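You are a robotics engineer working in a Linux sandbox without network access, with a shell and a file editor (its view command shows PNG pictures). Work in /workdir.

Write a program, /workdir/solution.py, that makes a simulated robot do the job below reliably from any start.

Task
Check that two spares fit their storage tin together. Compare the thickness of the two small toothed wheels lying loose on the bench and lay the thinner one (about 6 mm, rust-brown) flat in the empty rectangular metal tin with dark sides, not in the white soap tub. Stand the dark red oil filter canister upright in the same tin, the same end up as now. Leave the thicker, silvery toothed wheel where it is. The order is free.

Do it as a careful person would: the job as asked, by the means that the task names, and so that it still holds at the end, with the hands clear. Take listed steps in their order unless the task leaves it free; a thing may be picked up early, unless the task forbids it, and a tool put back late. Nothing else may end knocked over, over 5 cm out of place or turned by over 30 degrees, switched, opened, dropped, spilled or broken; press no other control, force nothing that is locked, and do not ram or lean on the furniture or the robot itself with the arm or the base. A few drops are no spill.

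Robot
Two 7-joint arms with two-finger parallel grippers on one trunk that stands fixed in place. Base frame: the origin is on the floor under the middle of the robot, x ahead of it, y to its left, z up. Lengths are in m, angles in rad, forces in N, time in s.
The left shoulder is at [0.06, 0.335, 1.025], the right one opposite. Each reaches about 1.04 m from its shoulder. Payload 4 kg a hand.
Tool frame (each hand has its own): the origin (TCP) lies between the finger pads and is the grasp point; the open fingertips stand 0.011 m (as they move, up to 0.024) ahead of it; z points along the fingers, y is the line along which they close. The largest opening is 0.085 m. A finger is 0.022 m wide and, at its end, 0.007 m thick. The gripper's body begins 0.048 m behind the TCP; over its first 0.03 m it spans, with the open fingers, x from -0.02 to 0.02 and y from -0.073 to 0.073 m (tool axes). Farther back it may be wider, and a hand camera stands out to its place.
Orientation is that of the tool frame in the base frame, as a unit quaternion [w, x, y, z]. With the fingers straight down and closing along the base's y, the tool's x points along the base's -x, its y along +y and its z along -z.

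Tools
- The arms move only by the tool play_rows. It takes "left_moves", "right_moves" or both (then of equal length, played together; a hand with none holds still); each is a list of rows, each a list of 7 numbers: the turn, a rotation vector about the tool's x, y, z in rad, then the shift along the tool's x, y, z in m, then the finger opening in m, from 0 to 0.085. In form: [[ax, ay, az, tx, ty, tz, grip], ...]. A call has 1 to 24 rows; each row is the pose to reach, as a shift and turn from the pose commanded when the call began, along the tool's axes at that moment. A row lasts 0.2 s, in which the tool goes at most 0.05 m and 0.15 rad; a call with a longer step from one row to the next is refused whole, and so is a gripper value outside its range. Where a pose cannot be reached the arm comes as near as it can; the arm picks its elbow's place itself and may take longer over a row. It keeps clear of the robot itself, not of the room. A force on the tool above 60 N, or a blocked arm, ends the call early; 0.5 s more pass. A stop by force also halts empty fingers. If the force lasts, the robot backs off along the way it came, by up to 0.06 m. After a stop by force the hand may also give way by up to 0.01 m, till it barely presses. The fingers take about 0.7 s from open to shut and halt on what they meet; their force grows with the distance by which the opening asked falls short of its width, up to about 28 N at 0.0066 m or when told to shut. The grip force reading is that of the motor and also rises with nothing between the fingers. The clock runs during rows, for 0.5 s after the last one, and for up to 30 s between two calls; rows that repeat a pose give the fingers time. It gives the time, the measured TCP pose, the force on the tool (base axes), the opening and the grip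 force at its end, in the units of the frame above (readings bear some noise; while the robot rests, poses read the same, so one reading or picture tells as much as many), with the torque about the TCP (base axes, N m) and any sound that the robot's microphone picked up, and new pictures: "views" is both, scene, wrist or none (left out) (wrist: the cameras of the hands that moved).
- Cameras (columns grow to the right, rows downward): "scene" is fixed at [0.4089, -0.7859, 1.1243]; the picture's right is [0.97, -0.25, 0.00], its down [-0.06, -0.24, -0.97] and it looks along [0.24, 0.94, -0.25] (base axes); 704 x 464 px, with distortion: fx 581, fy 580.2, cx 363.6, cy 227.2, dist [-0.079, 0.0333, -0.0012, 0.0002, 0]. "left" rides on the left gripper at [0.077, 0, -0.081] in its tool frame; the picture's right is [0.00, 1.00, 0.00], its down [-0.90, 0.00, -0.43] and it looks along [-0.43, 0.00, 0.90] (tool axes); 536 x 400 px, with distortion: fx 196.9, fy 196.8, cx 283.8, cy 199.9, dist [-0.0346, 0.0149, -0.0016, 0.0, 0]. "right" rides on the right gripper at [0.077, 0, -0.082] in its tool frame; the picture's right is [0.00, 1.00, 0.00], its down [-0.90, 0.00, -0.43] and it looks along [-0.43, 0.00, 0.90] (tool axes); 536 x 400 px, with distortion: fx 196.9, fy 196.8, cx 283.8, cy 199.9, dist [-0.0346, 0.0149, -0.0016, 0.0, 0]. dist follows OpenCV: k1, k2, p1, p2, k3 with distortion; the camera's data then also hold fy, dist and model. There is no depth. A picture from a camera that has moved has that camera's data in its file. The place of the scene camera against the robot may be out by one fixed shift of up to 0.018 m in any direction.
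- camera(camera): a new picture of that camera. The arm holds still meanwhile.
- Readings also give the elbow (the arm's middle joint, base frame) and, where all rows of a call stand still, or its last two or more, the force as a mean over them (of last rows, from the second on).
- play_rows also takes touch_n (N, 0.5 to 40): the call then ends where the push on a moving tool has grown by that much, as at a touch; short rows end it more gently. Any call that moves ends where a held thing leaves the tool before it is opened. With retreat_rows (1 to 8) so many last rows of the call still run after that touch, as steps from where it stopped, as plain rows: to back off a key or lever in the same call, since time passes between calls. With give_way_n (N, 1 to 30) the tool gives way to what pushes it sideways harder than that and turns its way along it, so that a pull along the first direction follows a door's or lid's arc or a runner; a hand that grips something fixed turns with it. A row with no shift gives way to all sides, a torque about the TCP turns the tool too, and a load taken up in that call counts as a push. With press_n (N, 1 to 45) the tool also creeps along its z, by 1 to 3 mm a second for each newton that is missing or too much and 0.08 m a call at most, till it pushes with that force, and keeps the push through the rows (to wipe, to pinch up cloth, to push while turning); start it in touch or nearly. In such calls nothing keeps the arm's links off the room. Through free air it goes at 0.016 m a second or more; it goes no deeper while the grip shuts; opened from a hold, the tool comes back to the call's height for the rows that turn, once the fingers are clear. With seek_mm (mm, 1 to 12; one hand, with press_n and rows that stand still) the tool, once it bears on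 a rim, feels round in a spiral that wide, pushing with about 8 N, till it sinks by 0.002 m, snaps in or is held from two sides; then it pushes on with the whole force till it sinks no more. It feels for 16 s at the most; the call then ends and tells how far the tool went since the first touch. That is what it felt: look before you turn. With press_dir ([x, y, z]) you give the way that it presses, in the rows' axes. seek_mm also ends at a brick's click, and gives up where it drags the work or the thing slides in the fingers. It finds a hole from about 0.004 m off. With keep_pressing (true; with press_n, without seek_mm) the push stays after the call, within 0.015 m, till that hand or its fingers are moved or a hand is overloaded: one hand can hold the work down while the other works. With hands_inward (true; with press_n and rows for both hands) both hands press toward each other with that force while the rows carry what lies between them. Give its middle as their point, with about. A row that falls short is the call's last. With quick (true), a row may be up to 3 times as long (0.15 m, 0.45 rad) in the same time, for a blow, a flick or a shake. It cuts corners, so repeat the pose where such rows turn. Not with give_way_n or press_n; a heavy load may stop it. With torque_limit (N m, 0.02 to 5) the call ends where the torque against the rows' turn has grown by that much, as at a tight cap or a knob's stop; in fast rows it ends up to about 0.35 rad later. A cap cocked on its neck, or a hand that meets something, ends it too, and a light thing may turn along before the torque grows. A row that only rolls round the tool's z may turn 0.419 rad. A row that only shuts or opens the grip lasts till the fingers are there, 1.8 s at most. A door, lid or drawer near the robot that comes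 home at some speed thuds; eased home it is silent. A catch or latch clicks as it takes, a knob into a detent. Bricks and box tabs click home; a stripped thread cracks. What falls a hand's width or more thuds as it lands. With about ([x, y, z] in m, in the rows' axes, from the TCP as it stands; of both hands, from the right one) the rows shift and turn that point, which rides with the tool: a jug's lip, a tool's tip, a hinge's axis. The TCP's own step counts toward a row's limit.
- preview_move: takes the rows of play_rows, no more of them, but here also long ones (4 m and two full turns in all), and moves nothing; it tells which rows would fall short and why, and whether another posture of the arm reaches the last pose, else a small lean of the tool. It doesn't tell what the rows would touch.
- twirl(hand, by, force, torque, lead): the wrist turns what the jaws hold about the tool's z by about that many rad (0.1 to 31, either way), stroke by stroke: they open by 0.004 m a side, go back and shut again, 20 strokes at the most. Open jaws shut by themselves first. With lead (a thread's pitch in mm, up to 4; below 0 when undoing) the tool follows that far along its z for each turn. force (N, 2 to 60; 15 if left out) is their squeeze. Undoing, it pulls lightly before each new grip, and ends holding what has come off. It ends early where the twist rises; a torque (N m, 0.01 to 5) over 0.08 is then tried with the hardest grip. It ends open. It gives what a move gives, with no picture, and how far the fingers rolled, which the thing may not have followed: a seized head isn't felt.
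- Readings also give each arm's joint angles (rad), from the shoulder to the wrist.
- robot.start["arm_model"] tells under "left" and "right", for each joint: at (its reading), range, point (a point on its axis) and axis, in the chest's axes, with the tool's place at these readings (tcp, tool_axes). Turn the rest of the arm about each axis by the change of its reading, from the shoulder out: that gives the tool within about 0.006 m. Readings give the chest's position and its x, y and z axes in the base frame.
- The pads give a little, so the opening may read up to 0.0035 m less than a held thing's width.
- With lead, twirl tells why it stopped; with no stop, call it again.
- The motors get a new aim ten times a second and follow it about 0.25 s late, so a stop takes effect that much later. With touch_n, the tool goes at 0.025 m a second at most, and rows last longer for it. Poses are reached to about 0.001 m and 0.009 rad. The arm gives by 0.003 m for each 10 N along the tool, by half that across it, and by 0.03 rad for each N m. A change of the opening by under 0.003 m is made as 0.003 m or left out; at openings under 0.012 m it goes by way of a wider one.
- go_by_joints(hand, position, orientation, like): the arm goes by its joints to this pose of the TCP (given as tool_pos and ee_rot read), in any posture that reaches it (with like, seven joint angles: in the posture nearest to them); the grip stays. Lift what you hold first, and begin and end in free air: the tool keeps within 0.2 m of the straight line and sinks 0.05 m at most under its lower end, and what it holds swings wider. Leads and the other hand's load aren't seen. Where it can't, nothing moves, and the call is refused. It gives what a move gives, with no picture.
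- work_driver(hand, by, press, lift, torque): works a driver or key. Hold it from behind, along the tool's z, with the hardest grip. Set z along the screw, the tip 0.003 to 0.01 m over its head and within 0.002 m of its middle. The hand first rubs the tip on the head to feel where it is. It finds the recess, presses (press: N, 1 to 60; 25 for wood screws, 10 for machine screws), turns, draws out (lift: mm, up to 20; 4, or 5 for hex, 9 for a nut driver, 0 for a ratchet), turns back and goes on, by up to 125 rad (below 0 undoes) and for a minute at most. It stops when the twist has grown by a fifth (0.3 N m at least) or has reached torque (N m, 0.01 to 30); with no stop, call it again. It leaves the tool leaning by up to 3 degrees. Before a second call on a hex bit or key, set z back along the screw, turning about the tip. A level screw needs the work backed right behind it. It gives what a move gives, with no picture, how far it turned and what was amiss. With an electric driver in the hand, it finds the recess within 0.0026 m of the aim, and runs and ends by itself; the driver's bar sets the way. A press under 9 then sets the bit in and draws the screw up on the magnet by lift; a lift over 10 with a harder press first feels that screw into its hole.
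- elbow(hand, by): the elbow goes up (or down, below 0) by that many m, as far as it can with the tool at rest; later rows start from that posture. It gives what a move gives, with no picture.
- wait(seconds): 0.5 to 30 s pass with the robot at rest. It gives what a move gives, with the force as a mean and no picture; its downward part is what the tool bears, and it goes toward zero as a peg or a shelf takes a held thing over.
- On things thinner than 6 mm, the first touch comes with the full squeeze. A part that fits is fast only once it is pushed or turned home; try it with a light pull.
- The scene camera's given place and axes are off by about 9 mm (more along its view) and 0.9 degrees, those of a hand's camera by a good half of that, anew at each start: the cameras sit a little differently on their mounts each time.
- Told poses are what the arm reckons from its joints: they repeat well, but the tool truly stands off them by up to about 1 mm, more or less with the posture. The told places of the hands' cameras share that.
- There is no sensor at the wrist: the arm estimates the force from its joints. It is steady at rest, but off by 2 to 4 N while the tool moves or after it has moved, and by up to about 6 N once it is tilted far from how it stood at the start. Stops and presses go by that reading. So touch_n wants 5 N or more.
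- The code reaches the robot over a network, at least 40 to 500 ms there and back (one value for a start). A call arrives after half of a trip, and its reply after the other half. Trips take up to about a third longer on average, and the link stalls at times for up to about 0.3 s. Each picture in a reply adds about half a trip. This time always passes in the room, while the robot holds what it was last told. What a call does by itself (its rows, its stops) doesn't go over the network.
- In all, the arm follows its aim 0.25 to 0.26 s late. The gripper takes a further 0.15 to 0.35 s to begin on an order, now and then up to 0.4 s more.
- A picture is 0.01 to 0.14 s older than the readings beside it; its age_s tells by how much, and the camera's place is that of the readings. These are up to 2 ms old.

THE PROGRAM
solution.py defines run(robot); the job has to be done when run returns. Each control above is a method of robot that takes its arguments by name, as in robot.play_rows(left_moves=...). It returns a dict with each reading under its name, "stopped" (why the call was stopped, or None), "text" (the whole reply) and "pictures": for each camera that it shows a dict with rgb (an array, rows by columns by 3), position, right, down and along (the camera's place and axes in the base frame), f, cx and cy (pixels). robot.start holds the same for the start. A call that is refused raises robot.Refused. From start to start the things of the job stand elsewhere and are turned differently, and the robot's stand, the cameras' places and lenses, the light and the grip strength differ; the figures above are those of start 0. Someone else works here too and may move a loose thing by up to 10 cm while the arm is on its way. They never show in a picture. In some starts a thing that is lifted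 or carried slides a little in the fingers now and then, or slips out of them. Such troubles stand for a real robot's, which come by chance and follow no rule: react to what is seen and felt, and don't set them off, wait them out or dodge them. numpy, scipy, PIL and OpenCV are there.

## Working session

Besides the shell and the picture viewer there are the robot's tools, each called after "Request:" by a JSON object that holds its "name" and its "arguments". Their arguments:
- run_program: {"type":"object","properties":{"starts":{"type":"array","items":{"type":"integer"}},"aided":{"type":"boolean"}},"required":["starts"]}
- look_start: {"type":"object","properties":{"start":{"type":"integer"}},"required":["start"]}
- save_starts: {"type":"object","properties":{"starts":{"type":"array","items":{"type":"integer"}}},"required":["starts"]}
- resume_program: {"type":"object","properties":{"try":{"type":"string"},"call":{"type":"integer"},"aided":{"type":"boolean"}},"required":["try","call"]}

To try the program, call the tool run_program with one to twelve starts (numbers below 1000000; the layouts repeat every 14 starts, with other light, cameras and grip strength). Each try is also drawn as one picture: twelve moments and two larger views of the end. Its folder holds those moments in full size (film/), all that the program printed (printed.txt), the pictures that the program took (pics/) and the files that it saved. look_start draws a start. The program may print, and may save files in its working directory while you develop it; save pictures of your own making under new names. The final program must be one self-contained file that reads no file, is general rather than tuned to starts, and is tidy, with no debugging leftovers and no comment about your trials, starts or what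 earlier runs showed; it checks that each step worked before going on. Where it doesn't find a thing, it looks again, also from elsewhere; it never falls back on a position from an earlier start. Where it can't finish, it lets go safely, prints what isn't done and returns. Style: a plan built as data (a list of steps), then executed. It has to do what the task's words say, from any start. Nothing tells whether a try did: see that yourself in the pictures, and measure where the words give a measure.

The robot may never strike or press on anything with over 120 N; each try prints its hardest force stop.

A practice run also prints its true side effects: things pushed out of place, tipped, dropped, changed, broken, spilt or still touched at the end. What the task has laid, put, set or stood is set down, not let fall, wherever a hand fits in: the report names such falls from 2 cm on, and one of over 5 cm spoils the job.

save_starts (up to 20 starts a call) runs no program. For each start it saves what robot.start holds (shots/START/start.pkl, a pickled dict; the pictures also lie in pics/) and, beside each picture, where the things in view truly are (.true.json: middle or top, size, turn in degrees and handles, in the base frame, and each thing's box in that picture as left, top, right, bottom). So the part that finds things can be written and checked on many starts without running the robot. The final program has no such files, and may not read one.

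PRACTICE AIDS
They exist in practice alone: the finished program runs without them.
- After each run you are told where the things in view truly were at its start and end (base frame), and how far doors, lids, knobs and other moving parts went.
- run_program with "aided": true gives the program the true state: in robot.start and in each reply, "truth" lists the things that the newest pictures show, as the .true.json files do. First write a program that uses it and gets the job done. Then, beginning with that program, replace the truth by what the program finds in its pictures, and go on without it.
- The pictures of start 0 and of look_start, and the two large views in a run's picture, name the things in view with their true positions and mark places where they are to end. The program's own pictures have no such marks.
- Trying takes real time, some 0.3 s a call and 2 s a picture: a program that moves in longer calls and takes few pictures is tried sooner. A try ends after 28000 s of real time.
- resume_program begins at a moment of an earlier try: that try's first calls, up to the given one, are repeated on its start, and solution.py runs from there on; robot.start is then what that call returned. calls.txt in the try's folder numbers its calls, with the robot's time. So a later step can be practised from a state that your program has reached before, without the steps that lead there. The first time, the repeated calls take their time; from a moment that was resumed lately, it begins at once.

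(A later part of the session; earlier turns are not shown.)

```bash
cd /workdir && for r in runs/016_*; do echo $r $(grep "SEEN oil" $r/log.txt | tail -1 | cut -c26-) '|' $(grep "SEEN thin" $r/log.txt | tail -1 | cut -c26-) '| maxF' $(grep -o "F \[[^]]*\]" $r/log.txt | tr -d 'F[],' | awk '{m=sqrt($1*$1+$2*$2+$3*$3); if(m>M)M=m} END{print M}') miss $(grep -c MISSING $r/log.txt) short $(grep -c short $r/log.txt); done; grep -E "SAY|SEEN oil|let_go/set_grip|grasp/set_grip" runs/016_start37/log.txt | tail -42 | cut -c1-150
```

```text
runs/016_start34 [0.8111 0.0934 0.8319] match 0.80 lean 0 err [ 0.1 0.4 -0.1] 0 | [0.8075 0.1433 0.8069] match 0.71 lean 0 err [-0.5 0.3 -0.1] 0 | maxF 3.245 miss 0 short 0
runs/016_start35 [ 0.7783 -0.0666 0.8321] match 0.77 lean 0 err [-1.7 -0.6 0.1] 0 | [ 0.825 -0.0441 0.8071] match 0.75 lean 0 err [-3. -0.1 0.1] 0 | maxF 6.09016 miss 0 short 0
runs/016_start36 [ 0.8424 -0.0459 0.8314] match 0.77 lean 0 err [ 0.4 0.1 -0.6] 0 | [0.8268 0.0039 0.8064] match 0.76 lean 0 err [-0.2 -0.1 -0.6] 0 | maxF 6.87168 miss 0 short 0
runs/016_start37 [0.7594 0.0206 0.8315] match 0.77 lean 0 err [ 0.4 0.6 -0.5] 0 | [ 0.7841 -0.0302 0.8065] match 0.71 lean 0 err [ 0.1 0.8 -0.5] 0 | maxF 5.48999 miss 1 short 0
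runs/016_start38 [0.8995 0.0808 0.8322] match 0.79 lean 0 err [-0.5 -0.2 0.2] 0 | [0.8564 0.0494 0.8072] match 0.74 lean 0 err [-0.6 0.4 0.2] 0 | maxF 4.09634 miss 0 short 0
runs/016_start39 [0.8051 0.0534 0.8317] match 0.82 lean 0 err [ 0.1 0.4 -0.3] 0 | [0.7551 0.0589 0.8067] match 0.75 lean 0 err [ 0.1 -0.1 -0.3] 0 | maxF 5.49636 miss 2 short 0
runs/016_start40 [0.74 0.1845 0.8321] match 0.79 lean 0 err [1. 0.5 0.1] 0 | [0.6849 0.1697 0.8071] match 0.75 lean 0 err [-0.1 0.7 0.1] 0 | maxF 3.46554 miss 2 short 0
runs/016_start41 [0.6474 0.0295 0.832 ] match 0.75 lean 0 err [-0.6 -0.5 -0. ] 0 | [0.696 0.0513 0.807 ] match 0.73 lean 0 err [-1. -0.7 -0. ] 0 | maxF 3.47994 miss 1 short 0
 105.1 SAY Trying to lay the thin wheel flat in the tin: DROP.
 109.3 SAY : [thi [-30. -13.] z7 t0]
 118.8    SEEN oil filter [0.8524 0.1143 0.8275] match 0.86 lean 0 err [ 0.4  0.3 -0.5] 0
 120.4    SEEN oil filter [0.8525 0.1137 0.8275] match 0.89 lean 0 err [ 0.5 -0.3 -0.5] 0
 123.2    SEEN oil filter [0.8525 0.1136 0.8275] match 0.89 lean 0 err [ 0.5 -0.4 -0.5] 0
 125.4 grasp/set_grip left 2 [0.8459 0.1159 0.8527] [-15.9  23.7] w 0.0472 F [2.6, 0.3, -1.0] str 0.700 
 132.8 let_go/set_grip left 2 [0.8182 0.0069 0.8939] [-25.7  24. ] w 0.058 F [1.2, 0.2, 0.0] str 0.717 
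 134.3 SAY Trying to stand the filter upright in the tin: DROP.
 138.3    SEEN oil filter [0.8683 0.013  0.8221] match 0.94 lean 84 err [ 0.3 -0.  -1.9] 90
 138.3 SAY : [oil [   4. -102.] z24 t90]
 148.9    SEEN oil filter [0.8675 0.0131 0.8227] match 0.93 lean 86 err [-0.5  0.1 -1.3] 90
 148.9 SAY : stan
 161.7    SEEN oil filter [0.8679 0.0132 0.8227] match 0.93 lean 86 err [-0.1  0.2 -1.3] 90
 163.3    SEEN oil filter [0.868  0.0126 0.8227] match 0.94 lean 86 err [-0.  -0.4 -1.3] 90
 167.0    SEEN oil filter [0.8681 0.0126 0.8227] match 0.94 lean 86 err [ 0.1 -0.4 -1.3] 90
 168.8 filter/stand_filter_aside/grasp/set_grip right 2 [0.8607 0.0109 0.8333] [10.1 36. ] w 0.0476 F [-3.9, 0.6, 0.2] str 0.699 
 184.3 t_down_on_bench/set_down/let_go/set_grip right 2 [ 0.759  -0.3331  0.835 ] [-80.8  32.4] w 0.0668 F [0.0, 0.2, 0.4] str 0.696 
 193.2    SEEN oil filter [ 0.7468 -0.3405  0.8219] match 0.93 lean 88 err [ 0.8  1.5 -2.1] 90
 201.3    SEEN oil filter [ 0.7467 -0.3409  0.8229] match 0.92 lean 88 err [ 0.7  1.1 -1.1] 90
 201.3 SAY : stan
 208.3    SEEN oil filter [ 0.7462 -0.3412  0.8229] match 0.93 lean 88 err [ 0.2  0.8 -1.1] 90
 209.9    SEEN oil filter [ 0.7466 -0.3412  0.8229] match 0.93 lean 88 err [ 0.6  0.8 -1.1] 90
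 213.4    SEEN oil filter [ 0.7467 -0.3421  0.8229] match 0.95 lean 88 err [ 0.7 -0.1 -1.1] 90
 215.2 filter/stand_filter_aside/grasp/set_grip right 2 [ 0.7464 -0.3408  0.8362] [99.7  0.2] w 0.048 F [-1.1, 2.1, 0.0] str 0.697 
 228.9 t_down_on_bench/set_down/let_go/set_grip right 2 [ 0.7593 -0.3396  0.8379] [-0.4  4.1] w 0.0668 F [-1.9, 0.5, -1.1] str 0.688 
 236.6    SEEN oil filter [ 0.7673 -0.3374  0.823 ] match 0.93 lean 84 err [ 7.3  0.6 -1. ] 90
 244.6    SEEN oil filter [ 0.7617 -0.3376  0.8232] match 0.92 lean 90 err [ 1.7  0.4 -0.8] 90
 244.6 SAY : stan
 249.3    SEEN oil filter [ 0.7613 -0.3376  0.8232] match 0.93 lean 90 err [ 1.3  0.4 -0.8] 90
 250.9    SEEN oil filter [ 0.7616 -0.3379  0.8232] match 0.93 lean 90 err [ 1.6  0.1 -0.8] 90
 254.7    SEEN oil filter [ 0.7618 -0.3377  0.8232] match 0.93 lean 90 err [ 1.8  0.3 -0.8] 90
 256.8 filter/stand_filter_aside/grasp/set_grip right 2 [ 0.7519 -0.3382  0.8319] [-0.2 52. ] w 0.0476 F [-1.7, 0.2, -2.9] str 0.448 
 271.8 t_down_on_bench/set_down/let_go/set_grip right 2 [ 0.7584 -0.3474  0.8375] [-100.3  -36.1] w 0.0668 F [-3.4, 0.8, -2.1] str 0.696 
 281.6    SEEN oil filter [ 0.7604 -0.3403  0.8275] match 0.83 lean 0 err [ 0.4 -0.3 -0.5] 0
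 285.1    SEEN oil filter [ 0.7604 -0.3404  0.8275] match 0.86 lean 0 err [ 0.4 -0.4 -0.5] 0
 286.8    SEEN oil filter [ 0.7604 -0.3404  0.8275] match 0.89 lean 0 err [ 0.4 -0.4 -0.5] 0
 289.6    SEEN oil filter [ 0.7606 -0.3408  0.8275] match 0.88 lean 0 err [ 0.6 -0.8 -0.5] 0
 291.9 grasp/set_grip right 2 [ 0.7537 -0.341   0.8532] [-0.4 18.1] w 0.0472 F [-2.0, 2.8, -0.9] str 0.610 
 308.8 set_down/let_go/set_grip right 2 [0.7531 0.0177 0.8573] [27.5 18. ] w 0.0584 F [-2.1, 0.0, -0.2] str 0.694 
 314.4    SEEN oil filter [0.7596 0.0206 0.8315] match 0.76 lean 0 err [ 0.6  0.6 -0.5] 0
 319.9    SEEN oil filter [0.7594 0.0206 0.8315] match 0.77 lean 0 err [ 0.4  0.6 -0.5] 0
 325.5 SAY The thin wheel and the oil filter fit in the tin together.
```

View /workdir/runs/016_start39/film.png

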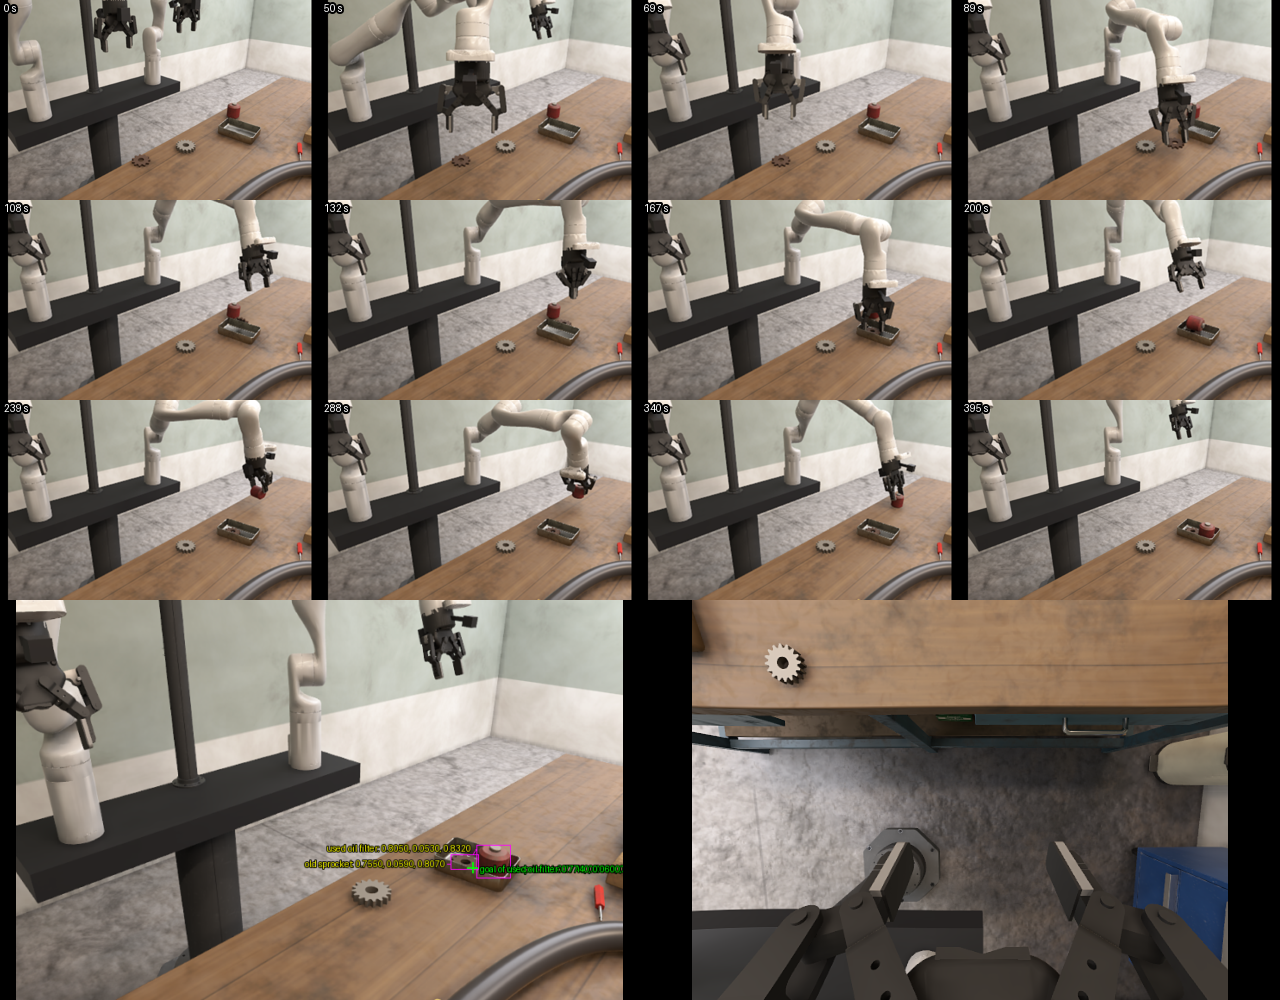

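```bash
cd /workdir && ls && wc -l src/*.py && cat dev/build.sh && cat src/10_geometry.py src/20_camera.py
```

```text
dev
pics
runs
shots
solution.py
src
start0
  276 src/10_geometry.py
  197 src/20_camera.py
  201 src/30_vision.py
   63 src/35_tin.py
  158 src/40_scene.py
  246 src/50_planner.py
   85 src/60_arms.py
  441 src/70_job.py
 1667 total
#!/bin/bash
cd /workdir
if [ "$1" = final ]; then cat src/*.py > solution.py; else cat src/*.py $@ dev/wrap.py > solution.py; fi
python -c "import ast;ast.parse(open('solution.py').read())" && wc -l solution.py
"""Lay the thin toothed wheel and stand the oil filter in the metal tin.

Lengths are in m and angles in rad, in the robot's base frame.  The hands work with their
cameras on the side away from the robot, and lean outward where the arm needs the reach.
"""
from contextlib import suppress
from dataclasses import dataclass, field, replace
from functools import lru_cache, partial
from itertools import combinations, product
from typing import Callable

import cv2
import numpy as np
from scipy import ndimage, optimize
from scipy.spatial.transform import Rotation

# ------------------------------------------------------------------ the robot and the things

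UP = np.array([0.0, 0.0, 1.0])
SIDE = {"left": 1.0, "right": -1.0}
SHOULDER = {hand: np.array([0.06, 0.335 * side, 1.025]) for hand, side in SIDE.items()}
WRIST_TO_TCP = 0.3095
EASY_REACH, FULL_REACH = 0.705, 0.730       # from the shoulder to the wrist
WIDE_OPEN = 0.085
FINGER_HALF_WIDTH = 0.011

BENCH_HEIGHT = 0.80                         # a first guess; it is measured by sight and touch
WORK_AREA = ((0.45, 1.10), (-0.62, 0.62))   # x and y of what the hands can get at

TIN_OUTER = np.array([0.060, 0.0425])       # half length and half width
TIN_INNER = np.array([0.057, 0.0395])
TIN_HEIGHT, TIN_FLOOR = 0.029, 0.004
CARRY_HEIGHT = TIN_HEIGHT + 0.012           # of a carried thing's foot, over the bench
TRAVEL_HEIGHT = 0.13                        # of an empty hand's TCP, over the bench


@dataclass(frozen=True)
class Kind:
    """A thing's size, and how the fingers take it."""
    name: str
    radius: float
    height: float
    grip_height: float = 0.0    # of the fingers' lowest corner, over the thing's foot
    approach: float = 0.0       # opening on the way down to it
    release: float = 0.0        # opening that lets it go inside the tin


THIN_WHEEL = Kind("thin wheel", 0.024, 0.006, 0.0005, 0.058, 0.051)
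THICK_WHEEL = Kind("thick wheel", 0.028, 0.012)
FILTER = Kind("oil filter", 0.024, 0.056, 0.029, 0.066, 0.058)
TIN = Kind("tin", 0.07, TIN_HEIGHT)
KINDS = (TIN, FILTER, THICK_WHEEL, THIN_WHEEL)
SPARES = (THIN_WHEEL, FILTER)


@dataclass
class Thing:
    """Where a round thing is: the middle of its underside, and its axis from there up."""
    kind: Kind
    foot: np.ndarray
    axis: np.ndarray = field(default_factory=UP.copy)
    match: float = 1.0          # how well its outline lay on the views
    contrast: float = 1.0       # how much more of its colour lay inside that outline than round it

    @staticmethod
    def around(kind, middle, axis=UP):
        return Thing(kind, middle - axis * kind.height / 2, axis)

    @property
    def middle(self):
        return self.foot + self.axis * self.kind.height / 2

    @property
    def lean(self):
        return float(np.arccos(np.clip(self.axis[2], -1, 1)))

    @property
    def top(self):
        rise = abs(self.axis[2]) * self.kind.height / 2 + np.sin(self.lean) * self.kind.radius
        return self.middle[2] + rise

    def turned(self, axis):
        return replace(self, foot=self.middle - axis * self.kind.height / 2, axis=axis)

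    def distance(self, xy):
        """Level distance from points to the thing's outline; negative inside it."""
        radius = self.kind.radius + np.sin(self.lean) * self.kind.height / 4
        return np.linalg.norm(xy - self.middle[:2], axis=-1) - radius


@dataclass
class Tin:
    """Where the tin is: the middle of its underside, and the direction of its long sides."""
    foot: np.ndarray
    yaw: float
    match: float = 1.0
    kind = TIN

    @property
    def middle(self):
        return self.foot + UP * TIN_HEIGHT / 2

    @property
    def axes(self):
        return np.array([heading(self.yaw)[:2], heading(self.yaw + np.pi / 2)[:2]])

    @property
    def top(self):
        return self.foot[2] + TIN_HEIGHT

    @property
    def floor(self):
        return self.foot[2] + TIN_FLOOR

    def local(self, xy):
        return (xy - self.foot[:2]) @ self.axes.T

    def spot(self, local):
        return np.append(self.foot[:2] + local @ self.axes, self.floor)

    def inset(self, xy):
        """How far points lie inside the walls."""
        return np.min(TIN_INNER - np.abs(self.local(xy)), axis=-1)

    def distance(self, xy):
        """Level distance from points to the walls, from either side."""
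        beyond = np.abs(self.local(xy)) - TIN_OUTER
        outside = np.linalg.norm(np.maximum(beyond, 0), axis=-1) + np.minimum(beyond.max(-1), 0)
        return np.maximum(outside, self.inset(xy))

    def holds(self, thing):
        return self.inset(thing.middle[:2]) > thing.kind.radius - 0.004


def heading(yaw):
    return np.array([np.cos(yaw), np.sin(yaw), 0.0])


def bearing(hand, point):
    """The direction from a shoulder to a point."""
    dx, dy = point[:2] - SHOULDER[hand][:2]
    return float(np.arctan2(dy, dx))


def unit(vector):
    return vector / np.linalg.norm(vector)


def square_to(axis):
    """Two directions at right angles to an axis and to each other."""
    across = unit(np.cross(axis, np.eye(3)[np.argmin(np.abs(axis))]))
    return np.array([across, np.cross(axis, across)])


def wrapped(angle, period=2 * np.pi):
    return (angle + period / 2) % period - period / 2


def apart(first, second):
    return float(np.linalg.norm(first.middle - second.middle))


def tool_axes(yaw, tilt):
    """The tool's axes with its fingers down, leaning by tilt toward yaw and closing level."""
    z = np.sin(tilt) * heading(yaw) - np.cos(tilt) * UP
    x = np.cos(tilt) * heading(yaw) + np.sin(tilt) * UP
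    return np.column_stack([x, np.cross(z, x), z])


@dataclass(frozen=True)
class Pose:
    """A pose of the tool."""
    position: np.ndarray
    yaw: float
    tilt: float

    @property
    def axes(self):
        return tool_axes(self.yaw, self.tilt)

    @staticmethod
    def putting(tool_point, at, yaw, tilt):
        """The pose that brings a point of the tool frame to a place."""
        return Pose(at - tool_axes(yaw, tilt) @ tool_point, yaw, tilt)

    def shifted(self, by):
        return replace(self, position=self.position + by)

    def at_height(self, z, tool_point=np.zeros(3)):
        """The pose, raised or lowered to bring a point of the tool frame to a height."""
        return self.shifted(UP * (z - self.place(tool_point)[2]))

    def place(self, tool_points):
        return self.position + tool_points @ self.axes.T

    def local(self, points):
        return (points - self.position) @ self.axes

    def toward(self, other, part):
        return Pose(self.position + part * (other.position - self.position),
                    self.yaw + part * (other.yaw - self.yaw),
                    self.tilt + part * (other.tilt - self.tilt))

    def is_like(self, other):
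        return (np.linalg.norm(self.position - other.position) < 0.03
                and abs(self.yaw - other.yaw) < 0.2 and abs(self.tilt - other.tilt) < 0.12)

    def stretch(self, hand):
        """How far the wrist is from the shoulder."""
        return np.linalg.norm(self.position - WRIST_TO_TCP * self.axes[:, 2] - SHOULDER[hand])

    def within_reach(self, hand, reach=FULL_REACH - 0.01):
        """The pose, drawn level toward the shoulder as far as the arm needs."""
        wrist = self.position - WRIST_TO_TCP * self.axes[:, 2] - SHOULDER[hand]
        excess = np.linalg.norm(wrist[:2]) - np.sqrt(max(reach ** 2 - wrist[2] ** 2, 0))
        return self.shifted(-max(excess, 0) * unit(wrist * [1, 1, 0]))


def tip_length(opening):
    """How far the fingertips stand ahead of the TCP: they swing on links as they close."""
    sideways = 0.037 - (0.0854 - opening) / 2
    return np.sqrt(0.0575 ** 2 - sideways ** 2) - 0.033


def finger_corner(opening, tilt):
    """The middle between the fingers' lowest corners, in the tool frame."""
    return np.array([-np.copysign(FINGER_HALF_WIDTH, tilt), 0.0, tip_length(opening)])


def hand_boxes(opening):
    """The gripper as boxes in the tool frame: ranges of x, y and z."""
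    gap, tip = opening / 2, tip_length(opening)
    one_side = [((-0.011, 0.011), (gap, gap + 0.007), (tip - 0.006, tip)),
                ((-0.011, 0.011), (gap, gap + 0.0135), (tip - 0.0375, tip - 0.006)),
                ((-0.0135, 0.0135), (gap, gap + 0.031), (tip - 0.046, tip - 0.0375)),
                ((-0.02, 0.02), (max(gap - 0.008, 0), gap + 0.031), (-0.078, tip - 0.044))]
    other_side = [(x, (-y[1], -y[0]), z) for x, y, z in one_side]
    body = [((-0.02, 0.02), (-0.04, 0.04), (-0.078, -0.048)),
            ((-0.04, 0.04), (-0.04, 0.04), (-0.12, -0.095)),
            ((-0.06, -0.035), (-0.018, 0.018), (-0.12, -0.083))]
    return one_side + other_side + body


@lru_cache(maxsize=None)
def hand_points(opening):
    """Points all over the gripper and its camera, in the tool frame."""
    camera = ((0.063, 0.097), (-0.014, 0.014), (-0.108, -0.075))
    points = []
    for box in hand_boxes(opening) + [camera]:
        pitch = 0.0045 if box[2][1] > -0.005 else 0.009
        lines = [np.linspace(low, high, int(np.ceil((high - low) / pitch)) + 1) for low, high in box]
        grid = np.stack(np.meshgrid(*lines, indexing="ij"), axis=-1)
        skin = np.ones(grid.shape[:3], bool)
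        skin[1:-1, 1:-1, :-1] = False
        points.append(grid[skin])
    return np.concatenate(points)


def grip_point(kind, tilt):
    """Where a standing thing's middle should be in the tool frame for the pads to hold it well."""
    ahead = min(FINGER_HALF_WIDTH, max(0.0015, kind.height / 16) / max(np.tan(tilt), 1e-6))
    from_corner = np.array([ahead, 0, kind.height / 2 - kind.grip_height])
    return finger_corner(2 * kind.radius, tilt) + from_corner @ tool_axes(0, tilt)


def clearance(points, obstacles):
    """The least gap between points and things, on a way straight down to where the points are."""
    least = 1.0
    for obstacle in obstacles:
        low = points[points[:, 2] < obstacle.top + 0.02]
        if len(low):
            level, over = obstacle.distance(low[:, :2]), low[:, 2] - obstacle.top
            gaps = np.where(over > 0, np.hypot(np.maximum(level, 0), over), level)
            least = min(least, float(gaps.min()))
    return least

# ------------------------------------------------------------------ the hand cameras

CAMERA_IN_TOOL = np.array([0.077, 0.0, -0.082])
CAMERA_PITCH = 0.44     # from the tool's z toward the fingers


class View:
    """One picture of a hand camera.  mount is that camera's error: a shift, then a turn."""

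    def __init__(self, hand, picture, tool_position, tool_rotation, opening, mount):
        self.hand, self.opening = hand, opening
        self.tool_position, self.tool_rotation = tool_position, tool_rotation
        self.rgb = np.asarray(picture["rgb"], np.float32)
        self.told_position = np.asarray(picture["position"], float)
        told = np.column_stack([picture["right"], picture["down"], picture["along"]])
        self.told_axes = Rotation.from_matrix(told).as_matrix()
        self.focal = np.array([picture["f"], picture.get("fy", picture["f"])])
        self.centre = np.array([picture["cx"], picture["cy"]])
        self.dist = np.asarray(picture.get("dist", np.zeros(5)), float)
        self.hidden = []
        self.set_mount(mount)

    def camera(self, mount):
        turn = Rotation.from_rotvec(mount[3:6]).as_matrix()
        return self.told_position + self.told_axes @ mount[:3], self.told_axes @ turn

    def set_mount(self, mount):
        self.position, self.axes = self.camera(mount)
        self.open_to_view = np.ones(self.rgb.shape[:2], np.uint8)
        self.open_to_view[[0, -1], :] = self.open_to_view[:, [0, -1]] = 0
        margin = 0.0015 if np.any(mount) else 0.008
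        for box in hand_boxes(self.opening):
            spans = [np.linspace(low - margin, high + margin, 3) for low, high in box]
            points = np.stack(np.meshgrid(*spans), axis=-1).reshape(-1, 3)
            self.hide(self.tool_position + points @ self.tool_rotation.T)

    def hide(self, points):
        """Leave out of all searches what lies behind the hull of these points."""
        ahead = points[(points - self.position) @ self.axes[:, 2] > 0.01]
        if len(ahead) >= 3:
            cv2.fillConvexPoly(self.open_to_view, cv2.convexHull(np.int32(self.project(ahead))), 0)

    def project(self, points):
        local = (points - self.position) @ self.axes
        flat = local[..., :2] / np.maximum(local[..., 2:], 1e-3)
        x, y = flat[..., 0], flat[..., 1]
        k1, k2, p1, p2, k3 = self.dist
        r2 = np.minimum(x * x + y * y, 4.0)
        radial = 1 + r2 * (k1 + r2 * (k2 + r2 * k3))
        xy = np.clip(x * y, -4, 4)
        bent = np.stack([x * radial + 2 * p1 * xy + p2 * (r2 + 2 * np.minimum(x * x, 4)),
                         y * radial + 2 * p2 * xy + p1 * (r2 + 2 * np.minimum(y * y, 4))], axis=-1)
        return np.clip(bent * self.focal + self.centre, -3000, 3000)

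    def sample(self, image, points):
        """An image's values where a 2-D array of points shows, and which of them are in view."""
        pixels = self.project(points).astype(np.float32)
        values = cv2.remap(image, pixels, None, cv2.INTER_LINEAR, borderMode=cv2.BORDER_REPLICATE)
        return values, cv2.remap(self.open_to_view, pixels, None, cv2.INTER_NEAREST) > 0

    def sees(self, points):
        """The share of the points that are in view."""
        return float(self.sample(self.rgb, np.reshape(points, (1, -1, 3)))[1].mean())


class Grid:
    """Points on a level plane; rows go along x and columns along y."""

    def __init__(self, area, pitch):
        self.pitch = pitch
        self.origin = np.array([area[0][0], area[1][0]])
        lines = [np.arange(low, high, pitch) for low, high in area]
        self.xy = np.stack(np.meshgrid(*lines, indexing="ij"), axis=-1)

    @staticmethod
    def around(point, reach, pitch):
        return Grid([(value - reach, value + reach) for value in point[:2]], pitch)

    def at(self, z):
        return np.dstack([self.xy, np.full(self.xy.shape[:2], z)])

    def look_up(self, image, xy):
        cells = np.moveaxis((np.asarray(xy) - self.origin) / self.pitch, -1, 0)
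        return ndimage.map_coordinates(image, cells.reshape(2, -1), order=1).reshape(cells.shape[1:])


def blur(image, sigma):
    return cv2.GaussianBlur(np.asarray(image, np.float32), (0, 0), sigma)


def masked_blur(image, mask, sigma):
    return blur(image * mask, sigma) / np.maximum(blur(mask, sigma), 1e-3)


def colour_traits(rgb):
    """Lightness, warmth (brown against grey) and redness (red against brown), as log ratios."""
    r, g, b = np.moveaxis(np.log(blur(rgb, 0.7) + 12.0), -1, 0)
    return np.dstack([(r + g + b) / 3, r - b, r + b - 2 * g])


def against_wood(view, bench):
    """A view's colour traits less those of the bench's wood, which takes out light and cast."""
    traits = colour_traits(view.rgb)
    values, seen = view.sample(traits, Grid(WORK_AREA, 0.004).at(bench))
    values = values[seen]
    if len(values) < 50:
        values = traits[view.open_to_view > 0]
    warm = values[values[:, 1] > 0.6 * np.percentile(values[:, 1], 85)]
    wood = np.median(warm if len(warm) else values, axis=0)
    traits -= wood
    traits[..., 1] /= np.clip(wood[1], 0.3, 0.9)
    return traits


def is_wood(traits):
    light, warmth, redness = np.moveaxis(traits, -1, 0)
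    return (np.abs(light) < 0.6) & (np.abs(warmth) < 0.55) & (np.abs(redness) < 0.09)


def grain_matches(first, second, grid, reach):
    """Pairs of places where two top views of the bench show the same patch of wood."""
    (grain_a, wood_a), (grain_b, wood_b) = first, second
    half = 22
    edge = half + reach
    both = cv2.blur((wood_a & wood_b).astype(np.float32), (2 * half + 9,) * 2) > 0.97
    pairs = []
    for i in range(edge, both.shape[0] - edge, 16):
        for j in range(edge, both.shape[1] - edge, 16):
            if not both[i, j]:
                continue
            score = cv2.matchTemplate(grain_b[i - edge:i + edge + 1, j - edge:j + edge + 1],
                                      grain_a[i - half:i + half + 1, j - half:j + half + 1],
                                      cv2.TM_CCOEFF_NORMED)
            row, column = np.unravel_index(np.argmax(score), score.shape)
            if score.max() > 0.6 and 0 < min(row, column) and max(row, column) < 2 * reach:
                shift = np.array([row, column]) - reach + peak_offset(score, row, column)
                pairs.append((grid.xy[i, j], grid.xy[i, j] + shift * grid.pitch))
    return np.reshape(pairs, (-1, 2, 2))


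def peak_offset(score, row, column):
    """Where between the cells a peak truly lies."""
    lines = (score[row - 1:row + 2, column], score[row, column - 1:column + 2])
    return np.array([(a - c) / min(2 * (a - 2 * b + c), -1e-9) for a, b, c in lines])


def calibrate(views, bench):
    """Find each hand camera's mounting error, and the bench's height, from overlapping views.

    Gives the mounts, the height, and per hand the number of patches that agree to a millimetre.
    """
    hands = sorted({view.hand for view in views})
    grid = Grid(WORK_AREA, 0.00125)
    values = np.append(np.zeros(6 * len(hands)), bench)
    expected = values.copy()
    leeway = np.append(np.tile([0.005] * 3 + [0.01] * 3, len(hands)), 0.002)

    def mount_of(view, values):
        start = 6 * hands.index(view.hand)
        return values[start:start + 6]

    def landing(view, rays, values):
        position, axes = view.camera(mount_of(view, values))
        rays = rays @ axes.T
        return position[:2] + rays[:, :2] * (values[-1] - position[2]) / rays[:, 2:]

    def misses(values):
        return [landing(a, rays_a, values) - landing(b, rays_b, values) for a, rays_a, b, rays_b in links]

    def residuals(values):
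        return np.concatenate([*map(np.ravel, misses(values)), (values - expected) / leeway * 0.001])

    links = []
    for reach in (20, 6, 4):
        tops, links = [], []
        for view in views:
            traits, seen = view.sample(against_wood(view, values[-1]), grid.at(values[-1]))
            wood = cv2.erode(np.uint8(seen & is_wood(blur(traits, 1.5))), np.ones((7, 7))) > 0
            grain = (masked_blur(traits[..., 0], wood, 1.0) - masked_blur(traits[..., 0], wood, 7.0))
            tops.append((np.float32(grain * wood), wood))
        for (a, top_a), (b, top_b) in combinations(zip(views, tops), 2):
            pairs = grain_matches(top_a, top_b, grid, reach)
            if len(pairs):
                points = np.dstack([pairs, np.full(pairs.shape[:2], values[-1])])
                links.append((a, (points[:, 0] - a.position) @ a.axes, b, (points[:, 1] - b.position) @ b.axes))
        if not links:
            break
        values = optimize.least_squares(residuals, values, loss="soft_l1", f_scale=0.002, x_scale=leeway).x
        values = optimize.least_squares(residuals, values, loss="cauchy", f_scale=0.0007, x_scale=leeway).x
        for view in views:
            view.set_mount(mount_of(view, values))
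    support = dict.fromkeys(hands, 0)
    for (a, _, b, _), miss in zip(links, misses(values)):
        if a.hand == b.hand:
            support[a.hand] += int((np.linalg.norm(miss, axis=1) < 0.001).sum())
    return {hand: values[6 * k:6 * k + 6] for k, hand in enumerate(hands)}, float(values[-1]), support
```

```bash
cd /workdir && cat src/30_vision.py src/35_tin.py
```

```text
# ------------------------------------------------------------------ finding things

# Each round thing shows as the hull of some rings (height, radius), less a spot of another
# colour: a wheel's bore, the filter's steel cap.  A wheel's ring runs through its teeth.
RINGS = {THIN_WHEEL: (((0.001, 0.0215), (0.006, 0.0215)), ((0.004, 0.0075),)),
         THICK_WHEEL: (((0.003, 0.0245), (0.012, 0.0245)), ((0.009, 0.006),)),
         FILTER: (((0.0, 0.021), (0.004, 0.024), (0.046, 0.024), (0.051, 0.02)),
                  ((0.052, 0.009), (0.056, 0.009)))}
CIRCLE, FINE_CIRCLE = (np.array([heading(2 * np.pi * k / count)[:2] for k in range(count)])
                       for count in (40, 96))

# How far a fit may go from its guess: ahead, sideways, up, and leaning either way.
STANDING = (0.02, 0.02, 0, 0, 0)
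UNTURNED = (0.02, 0.02, 0.02, 0, 0)
ANYHOW = (0.02, 0.02, 0.02, 0.6, 0.6)
IN_HAND = {THIN_WHEEL: (0.002, 0, 0, 0, 0), FILTER: (0.002, 0, 0.004, 0, 0)}


def ramp(values, low, high):
    return np.clip((values - low) / (high - low), 0, 1)


def read_colours(view, bench):
    """Give a view, for each kind of thing, how much each pixel has that thing's colour."""
    view.traits = against_wood(view, bench)
    light, warmth, redness = np.moveaxis(view.traits, -1, 0)
    view.grey = ramp(-warmth, 0.15, 0.55)
    view.red = cv2.dilate(np.uint8(blur(redness, 1.0) > 0.2), np.ones((5, 5))) > 0
    view.shade = {THIN_WHEEL: ramp(redness, 0.015, 0.085) * ramp(warmth, -0.6, -0.35) * ~view.red,
                  THICK_WHEEL: view.grey * ramp(light, -0.9, -0.4),
                  FILTER: ramp(redness, 0.08, 0.26)}


def ring_points(thing, rings, circle=CIRCLE):
    spokes = circle @ square_to(thing.axis)
    return np.concatenate([thing.foot + height * thing.axis + radius * spokes for height, radius in rings])


def tin_walls(tin):
    """Each wall's outward direction and its four corners."""
    corners = [tin.foot[:2] + (TIN_OUTER * signs) @ tin.axes for signs in ((1, -1), (1, 1), (-1, 1), (-1, -1))]
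    for k in range(4):
        ends = corners[k], corners[(k + 1) % 4]
        yield heading(tin.yaw + k * np.pi / 2), np.array([[*xy, z] for xy in ends for z in (tin.foot[2], tin.top)])


class Patch:
    """The pixels of one view round a thing, to hold the thing's outline against."""

    def __init__(self, view, thing, tin):
        self.view = view
        usable = view.open_to_view.copy()
        if thing.kind is not FILTER:
            usable[view.red] = 0
        for outward, corners in tin_walls(tin) if tin else ():
            if (outward @ (view.position - corners[0])) * (outward @ (thing.middle - corners[0])) < 0:
                cv2.fillConvexPoly(usable, cv2.convexHull(np.int32(view.project(corners))), 0)
        outline = view.project(ring_points(thing, RINGS[thing.kind][0]))
        self.per_metre = view.focal[0] / max((thing.middle - view.position) @ view.axes[:, 2], 0.03)
        margin = 0.011 * self.per_metre
        low, high = outline.min(0) - margin, outline.max(0) + margin
        stride = max(1, int(np.sqrt(np.prod(high - low)) / 45))
        lines = [np.arange(int(a), int(b) + 1, stride) for a, b in zip(low, high)]
        pixels = np.stack(np.meshgrid(*lines), axis=-1).reshape(-1, 2)
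        beyond = (pixels @ CIRCLE.T - (outline @ CIRCLE.T).max(0)).max(1)
        inside = np.all((pixels >= 0) & (pixels < usable.shape[::-1]), axis=1)
        inside[inside] = usable[pixels[inside, 1], pixels[inside, 0]] > 0
        self.share = inside[beyond < 0].mean() if np.any(beyond < 0) else 0.0
        pixels = pixels[inside & (beyond < margin)]
        self.along = np.float32(pixels @ CIRCLE.T)
        self.seen = view.shade[thing.kind][pixels[:, 1], pixels[:, 0]]
        self.softness = max(1.5, 0.001 * self.per_metre, stride)

    def cover(self, thing, rings, softness):
        outline = self.view.project(ring_points(thing, rings))
        beyond = (self.along - (outline @ CIRCLE.T).max(0)).max(1)
        return 0.5 - 0.5 * np.tanh(beyond / softness)

    def expected(self, thing):
        body, spot = RINGS[thing.kind]
        teeth = 0.0 if thing.kind is FILTER else 0.002 * self.per_metre
        cover = self.cover(thing, body, max(self.softness, teeth))
        facing = thing.axis @ unit(self.view.position - thing.foot - thing.axis * thing.kind.height)
        shows = ramp(facing, -0.1, 0.1) if thing.kind is FILTER else 1.0
        return cover * (1 - shows * self.cover(thing, spot, self.softness))


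def overlap(patches, thing):
    """How well a thing's outline and the pixels of its colour coincide, from 0 to 1."""
    pairs = [(patch.expected(thing), patch.seen) for patch in patches]
    return float(sum(np.minimum(*pair).sum() for pair in pairs)
                 / max(sum(np.maximum(*pair).sum() for pair in pairs), 1e-6))


def contrast(patches, thing):
    cover = np.concatenate([patch.expected(thing) for patch in patches])
    seen = np.concatenate([patch.seen for patch in patches])
    inside, outside = (seen[part].sum() / max(part.sum(), 1) for part in (cover > 0.7, cover < 0.03))
    return float(inside - outside)


def fit_thing(views, guess, tin=None, leeway=STANDING, yaw=0.0):
    """Move a guess until its outline lies best on the views; None if too little of it shows."""
    leeway = np.array(leeway, float)
    free = leeway > 0
    frame = Rotation.from_rotvec(UP * yaw).as_matrix()

    def moved(values):
        step = np.zeros(5)
        step[free] = values * leeway[free]
        axis = unit(guess.axis + step[3:] @ square_to(guess.axis))
        return Thing.around(guess.kind, guess.middle + frame @ step[:3], axis)

    def residuals(values):
        thing = moved(values)
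        return np.concatenate([patch.expected(thing) - patch.seen for patch in patches] + [values])

    values = np.zeros(free.sum())
    for _ in range(3):
        before = moved(values)
        patches = [patch for patch in (Patch(view, before, tin) for view in views) if patch.share > 0.3]
        if sum(patch.share for patch in patches) < 0.45:
            return None
        values = optimize.least_squares(lambda v: residuals(v - 10), values + 10, diff_step=1e-4,
                                        xtol=1e-4, ftol=1e-4, max_nfev=25).x - 10
        thing = moved(values)
        if np.linalg.norm(thing.foot - before.foot) < 0.002 and thing.axis @ before.axis > 0.995:
            break
    return replace(thing, match=overlap(patches, thing), contrast=contrast(patches, thing))


def fit_anyhow(views, guess, tin=None):
    """Fit a thing that may lean, lie on its side or rest on something else."""
    level = fit_thing(views, guess, tin, UNTURNED)
    if level is None:
        return None
    leans = (0.5, 1.0, 1.57) if guess.kind is THIN_WHEEL else (0.5, 1.0, 1.57, 2.1, 2.6, 3.1)
    starts = [level.turned(np.cos(lean) * UP + np.sin(lean) * heading(yaw))
              for lean in leans for yaw in np.arange(12) * np.pi / 6]
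    patches = [Patch(view, level, tin) for view in views]
    starts.sort(key=lambda start: -overlap(patches, start))
    fit = best_fit(fit_thing(views, start, tin, ANYHOW) for start in [level, *starts[:5]])
    return fit.turned(-fit.axis) if fit and fit.kind is THIN_WHEEL and fit.axis[2] < 0 else fit


def best_fit(fits):
    return max(filter(None, fits), key=lambda fit: fit.match, default=None)


def toothedness(views, wheel):
    """The share of the colour's swing round a wheel's edge that is regular, as teeth make it."""
    rings = [(0.8 * wheel.kind.height, part * wheel.kind.radius) for part in (0.85, 0.9, 0.95, 1.0)]
    edge = ring_points(wheel, rings, FINE_CIRCLE).reshape(len(rings), -1, 3)
    shares = [0.0]
    for view in views:
        values, seen = view.sample(view.shade[wheel.kind], edge)
        values, seen = values.mean(0), seen.all(0)
        if seen.mean() > 0.5:
            power = np.abs(np.fft.rfft((values - values[seen].mean()) * seen)) ** 2
            shares.append(np.convolve(power[9:19], np.ones(3)).max() / (power.sum() + 1.0))
    return float(max(shares))


def wheel_thickness(views, wheel, bench):
    """The height over the bench at which the views agree best on a wheel's face."""
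    rings = [(0.0, part * wheel.kind.radius) for part in np.linspace(0.15, 1.0, 18)]
    face = ring_points(Thing(wheel.kind, np.append(wheel.foot[:2], bench)), rings, FINE_CIRCLE)
    images = [np.dstack([view.traits[..., 0], view.shade[wheel.kind]]) for view in views]

    def agreement(height):
        faces = np.array([view.sample(image, face[None] + UP * height)[0][0]
                          for view, image in zip(views, images)])
        faces -= faces.mean(1, keepdims=True)
        return (faces / (faces.std(1, keepdims=True) + 1e-6)).mean(0).var()

    return max(np.arange(0, 0.02, 0.0005), key=agreement)


def mean_top_view(views, images, grid, z):
    """The mean of some images on a level plane, and how many views see each cell."""
    samples = [view.sample(image, grid.at(z)) for view, image in zip(views, images)]
    count = sum(seen.astype(np.float32) for _, seen in samples)
    return sum(values * seen for values, seen in samples) / np.maximum(count, 1), count


def highest_peaks(score, apart, number):
    peaks = np.argwhere(score == ndimage.maximum_filter(score, size=(apart,) * 2 + score.shape[2:]))
    order = np.argsort(-score[tuple(peaks.T)])[:number]
    return [tuple(peak) for peak in peaks[order]]


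def blobs(views, kind, bench, grid):
    """The likeliest places for a round patch of a kind's size and colour."""
    shade, _ = mean_top_view(views, [view.shade[kind] for view in views], grid, bench + kind.height / 2)
    radius = kind.radius / grid.pitch
    offsets = np.arange(-int(1.7 * radius), int(1.7 * radius) + 1)
    distance = np.hypot(*np.meshgrid(offsets, offsets)) / radius
    disc, surround = distance < 0.9, (distance > 1.2) & (distance < 1.7)
    score = cv2.filter2D(shade, -1, np.float32(disc / disc.sum() - surround / surround.sum()))
    return [grid.xy[peak] for peak in highest_peaks(score, int(2 * radius), 4) if score[peak] > 0.15]


RIM = TIN_OUTER - 0.0013        # the bright line along the top of the walls
RIM_HEIGHT = 0.028


def rim_response(views, tin, wall, across):
    """How much the views look like a rim, at places along a wall and to either side of it."""
    along = np.arange(-1, 1.001, 0.002 / RIM[1 - wall % 2]) * (RIM[1 - wall % 2] - 0.008)
    outward, sideways = (heading(tin.yaw + k * np.pi / 2) for k in (wall, wall + 1))
    points = (tin.foot + UP * RIM_HEIGHT + outward * (RIM[wall % 2] + across[:, None])
              + sideways * along[:, None, None])
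    total, weight = np.zeros((2,) + points.shape[:2])
    for view in views:
        distance = np.linalg.norm(view.position - points.mean((0, 1)))
        gap = outward * max(0.0026, 2 * distance / view.focal[0])
        (on, seen), (inner, seen_in), (outer, seen_out) = (
            view.sample(view.traits, points + shift) for shift in (0, -gap, gap))
        ridge = np.tanh((on - inner)[..., 0] / 0.3) + np.tanh((on - outer)[..., 0] / 0.3)
        step = np.tanh((outer - on)[..., 1] / 0.5)
        counts = (seen & seen_in & seen_out) * min(1.0, 0.2 / distance) ** 2
        total += counts * (ridge + step) / 3
        weight += counts
    return along, total, weight


def fit_tin(views, guess):
    """Move a guess until the rim lies best on the views; None if too little of it shows."""
    tin = guess
    for reach, swing in ((0.028, 0.25), (0.004, 0.03)):
        across, turns = np.linspace(-reach, reach, 81), np.linspace(-swing, swing, 25)
        total, weight = np.zeros((2, len(turns), 2, len(across)))
        for wall in range(4):
            along, *maps = rim_response(views, tin, wall, across)
            rows = np.arange(len(along))[None, :, None]
            columns = np.arange(len(across)) - turns[:, None, None] * along[:, None] / (across[1] - across[0])
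            for sums, image in zip((total, weight), maps):
                sheared = ndimage.map_coordinates(image, np.broadcast_arrays(rows, columns), order=1)
                sums[:, wall % 2] += sheared.sum(1)[:, ::1 if wall < 2 else -1]
        score = total / (weight + 0.25 * weight.max((0, 2), keepdims=True) + 1.0) * 1.25
        turn = np.argmax((score.max(2) * np.sqrt(weight.mean((0, 2)))).sum(1))
        best = score[turn].argmax(1)
        if weight[turn, [0, 1], best].min() < 3.0:
            return None
        shift = np.append(across[best] @ tin.axes, 0)
        tin = Tin(tin.foot + shift, tin.yaw + turns[turn], float(score[turn].max(1).min()))
    return tin


def tin_guesses(views, bench, grid):
    """The likeliest places for a grey oblong of the tin's size on the wood."""
    grey, count = mean_top_view(views, [view.grey for view in views], grid, bench + TIN_HEIGHT)
    greyer = np.float32((grey - 0.5) * (count > 0))
    offsets = np.arange(-42, 43) * grid.pitch
    cells = np.stack(np.meshgrid(offsets, offsets, indexing="ij"), axis=-1)
    yaws = np.arange(0, np.pi, np.pi / 24)
    scores = []
    for yaw in yaws:
        inset = Tin(np.zeros(3), yaw).inset(cells)
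        inside, outside = inset > -0.002, (inset < -0.004) & (inset > -0.016)
        scores.append(cv2.filter2D(greyer, -1, np.float32(inside / inside.sum() - outside / outside.sum())))
    score, turn = np.max(scores, axis=0), np.argmax(scores, axis=0)
    return [Tin(np.append(grid.xy[peak], bench), yaws[turn[peak]])
            for peak in highest_peaks(score, 25, 4) if score[peak] > 0.2]
```

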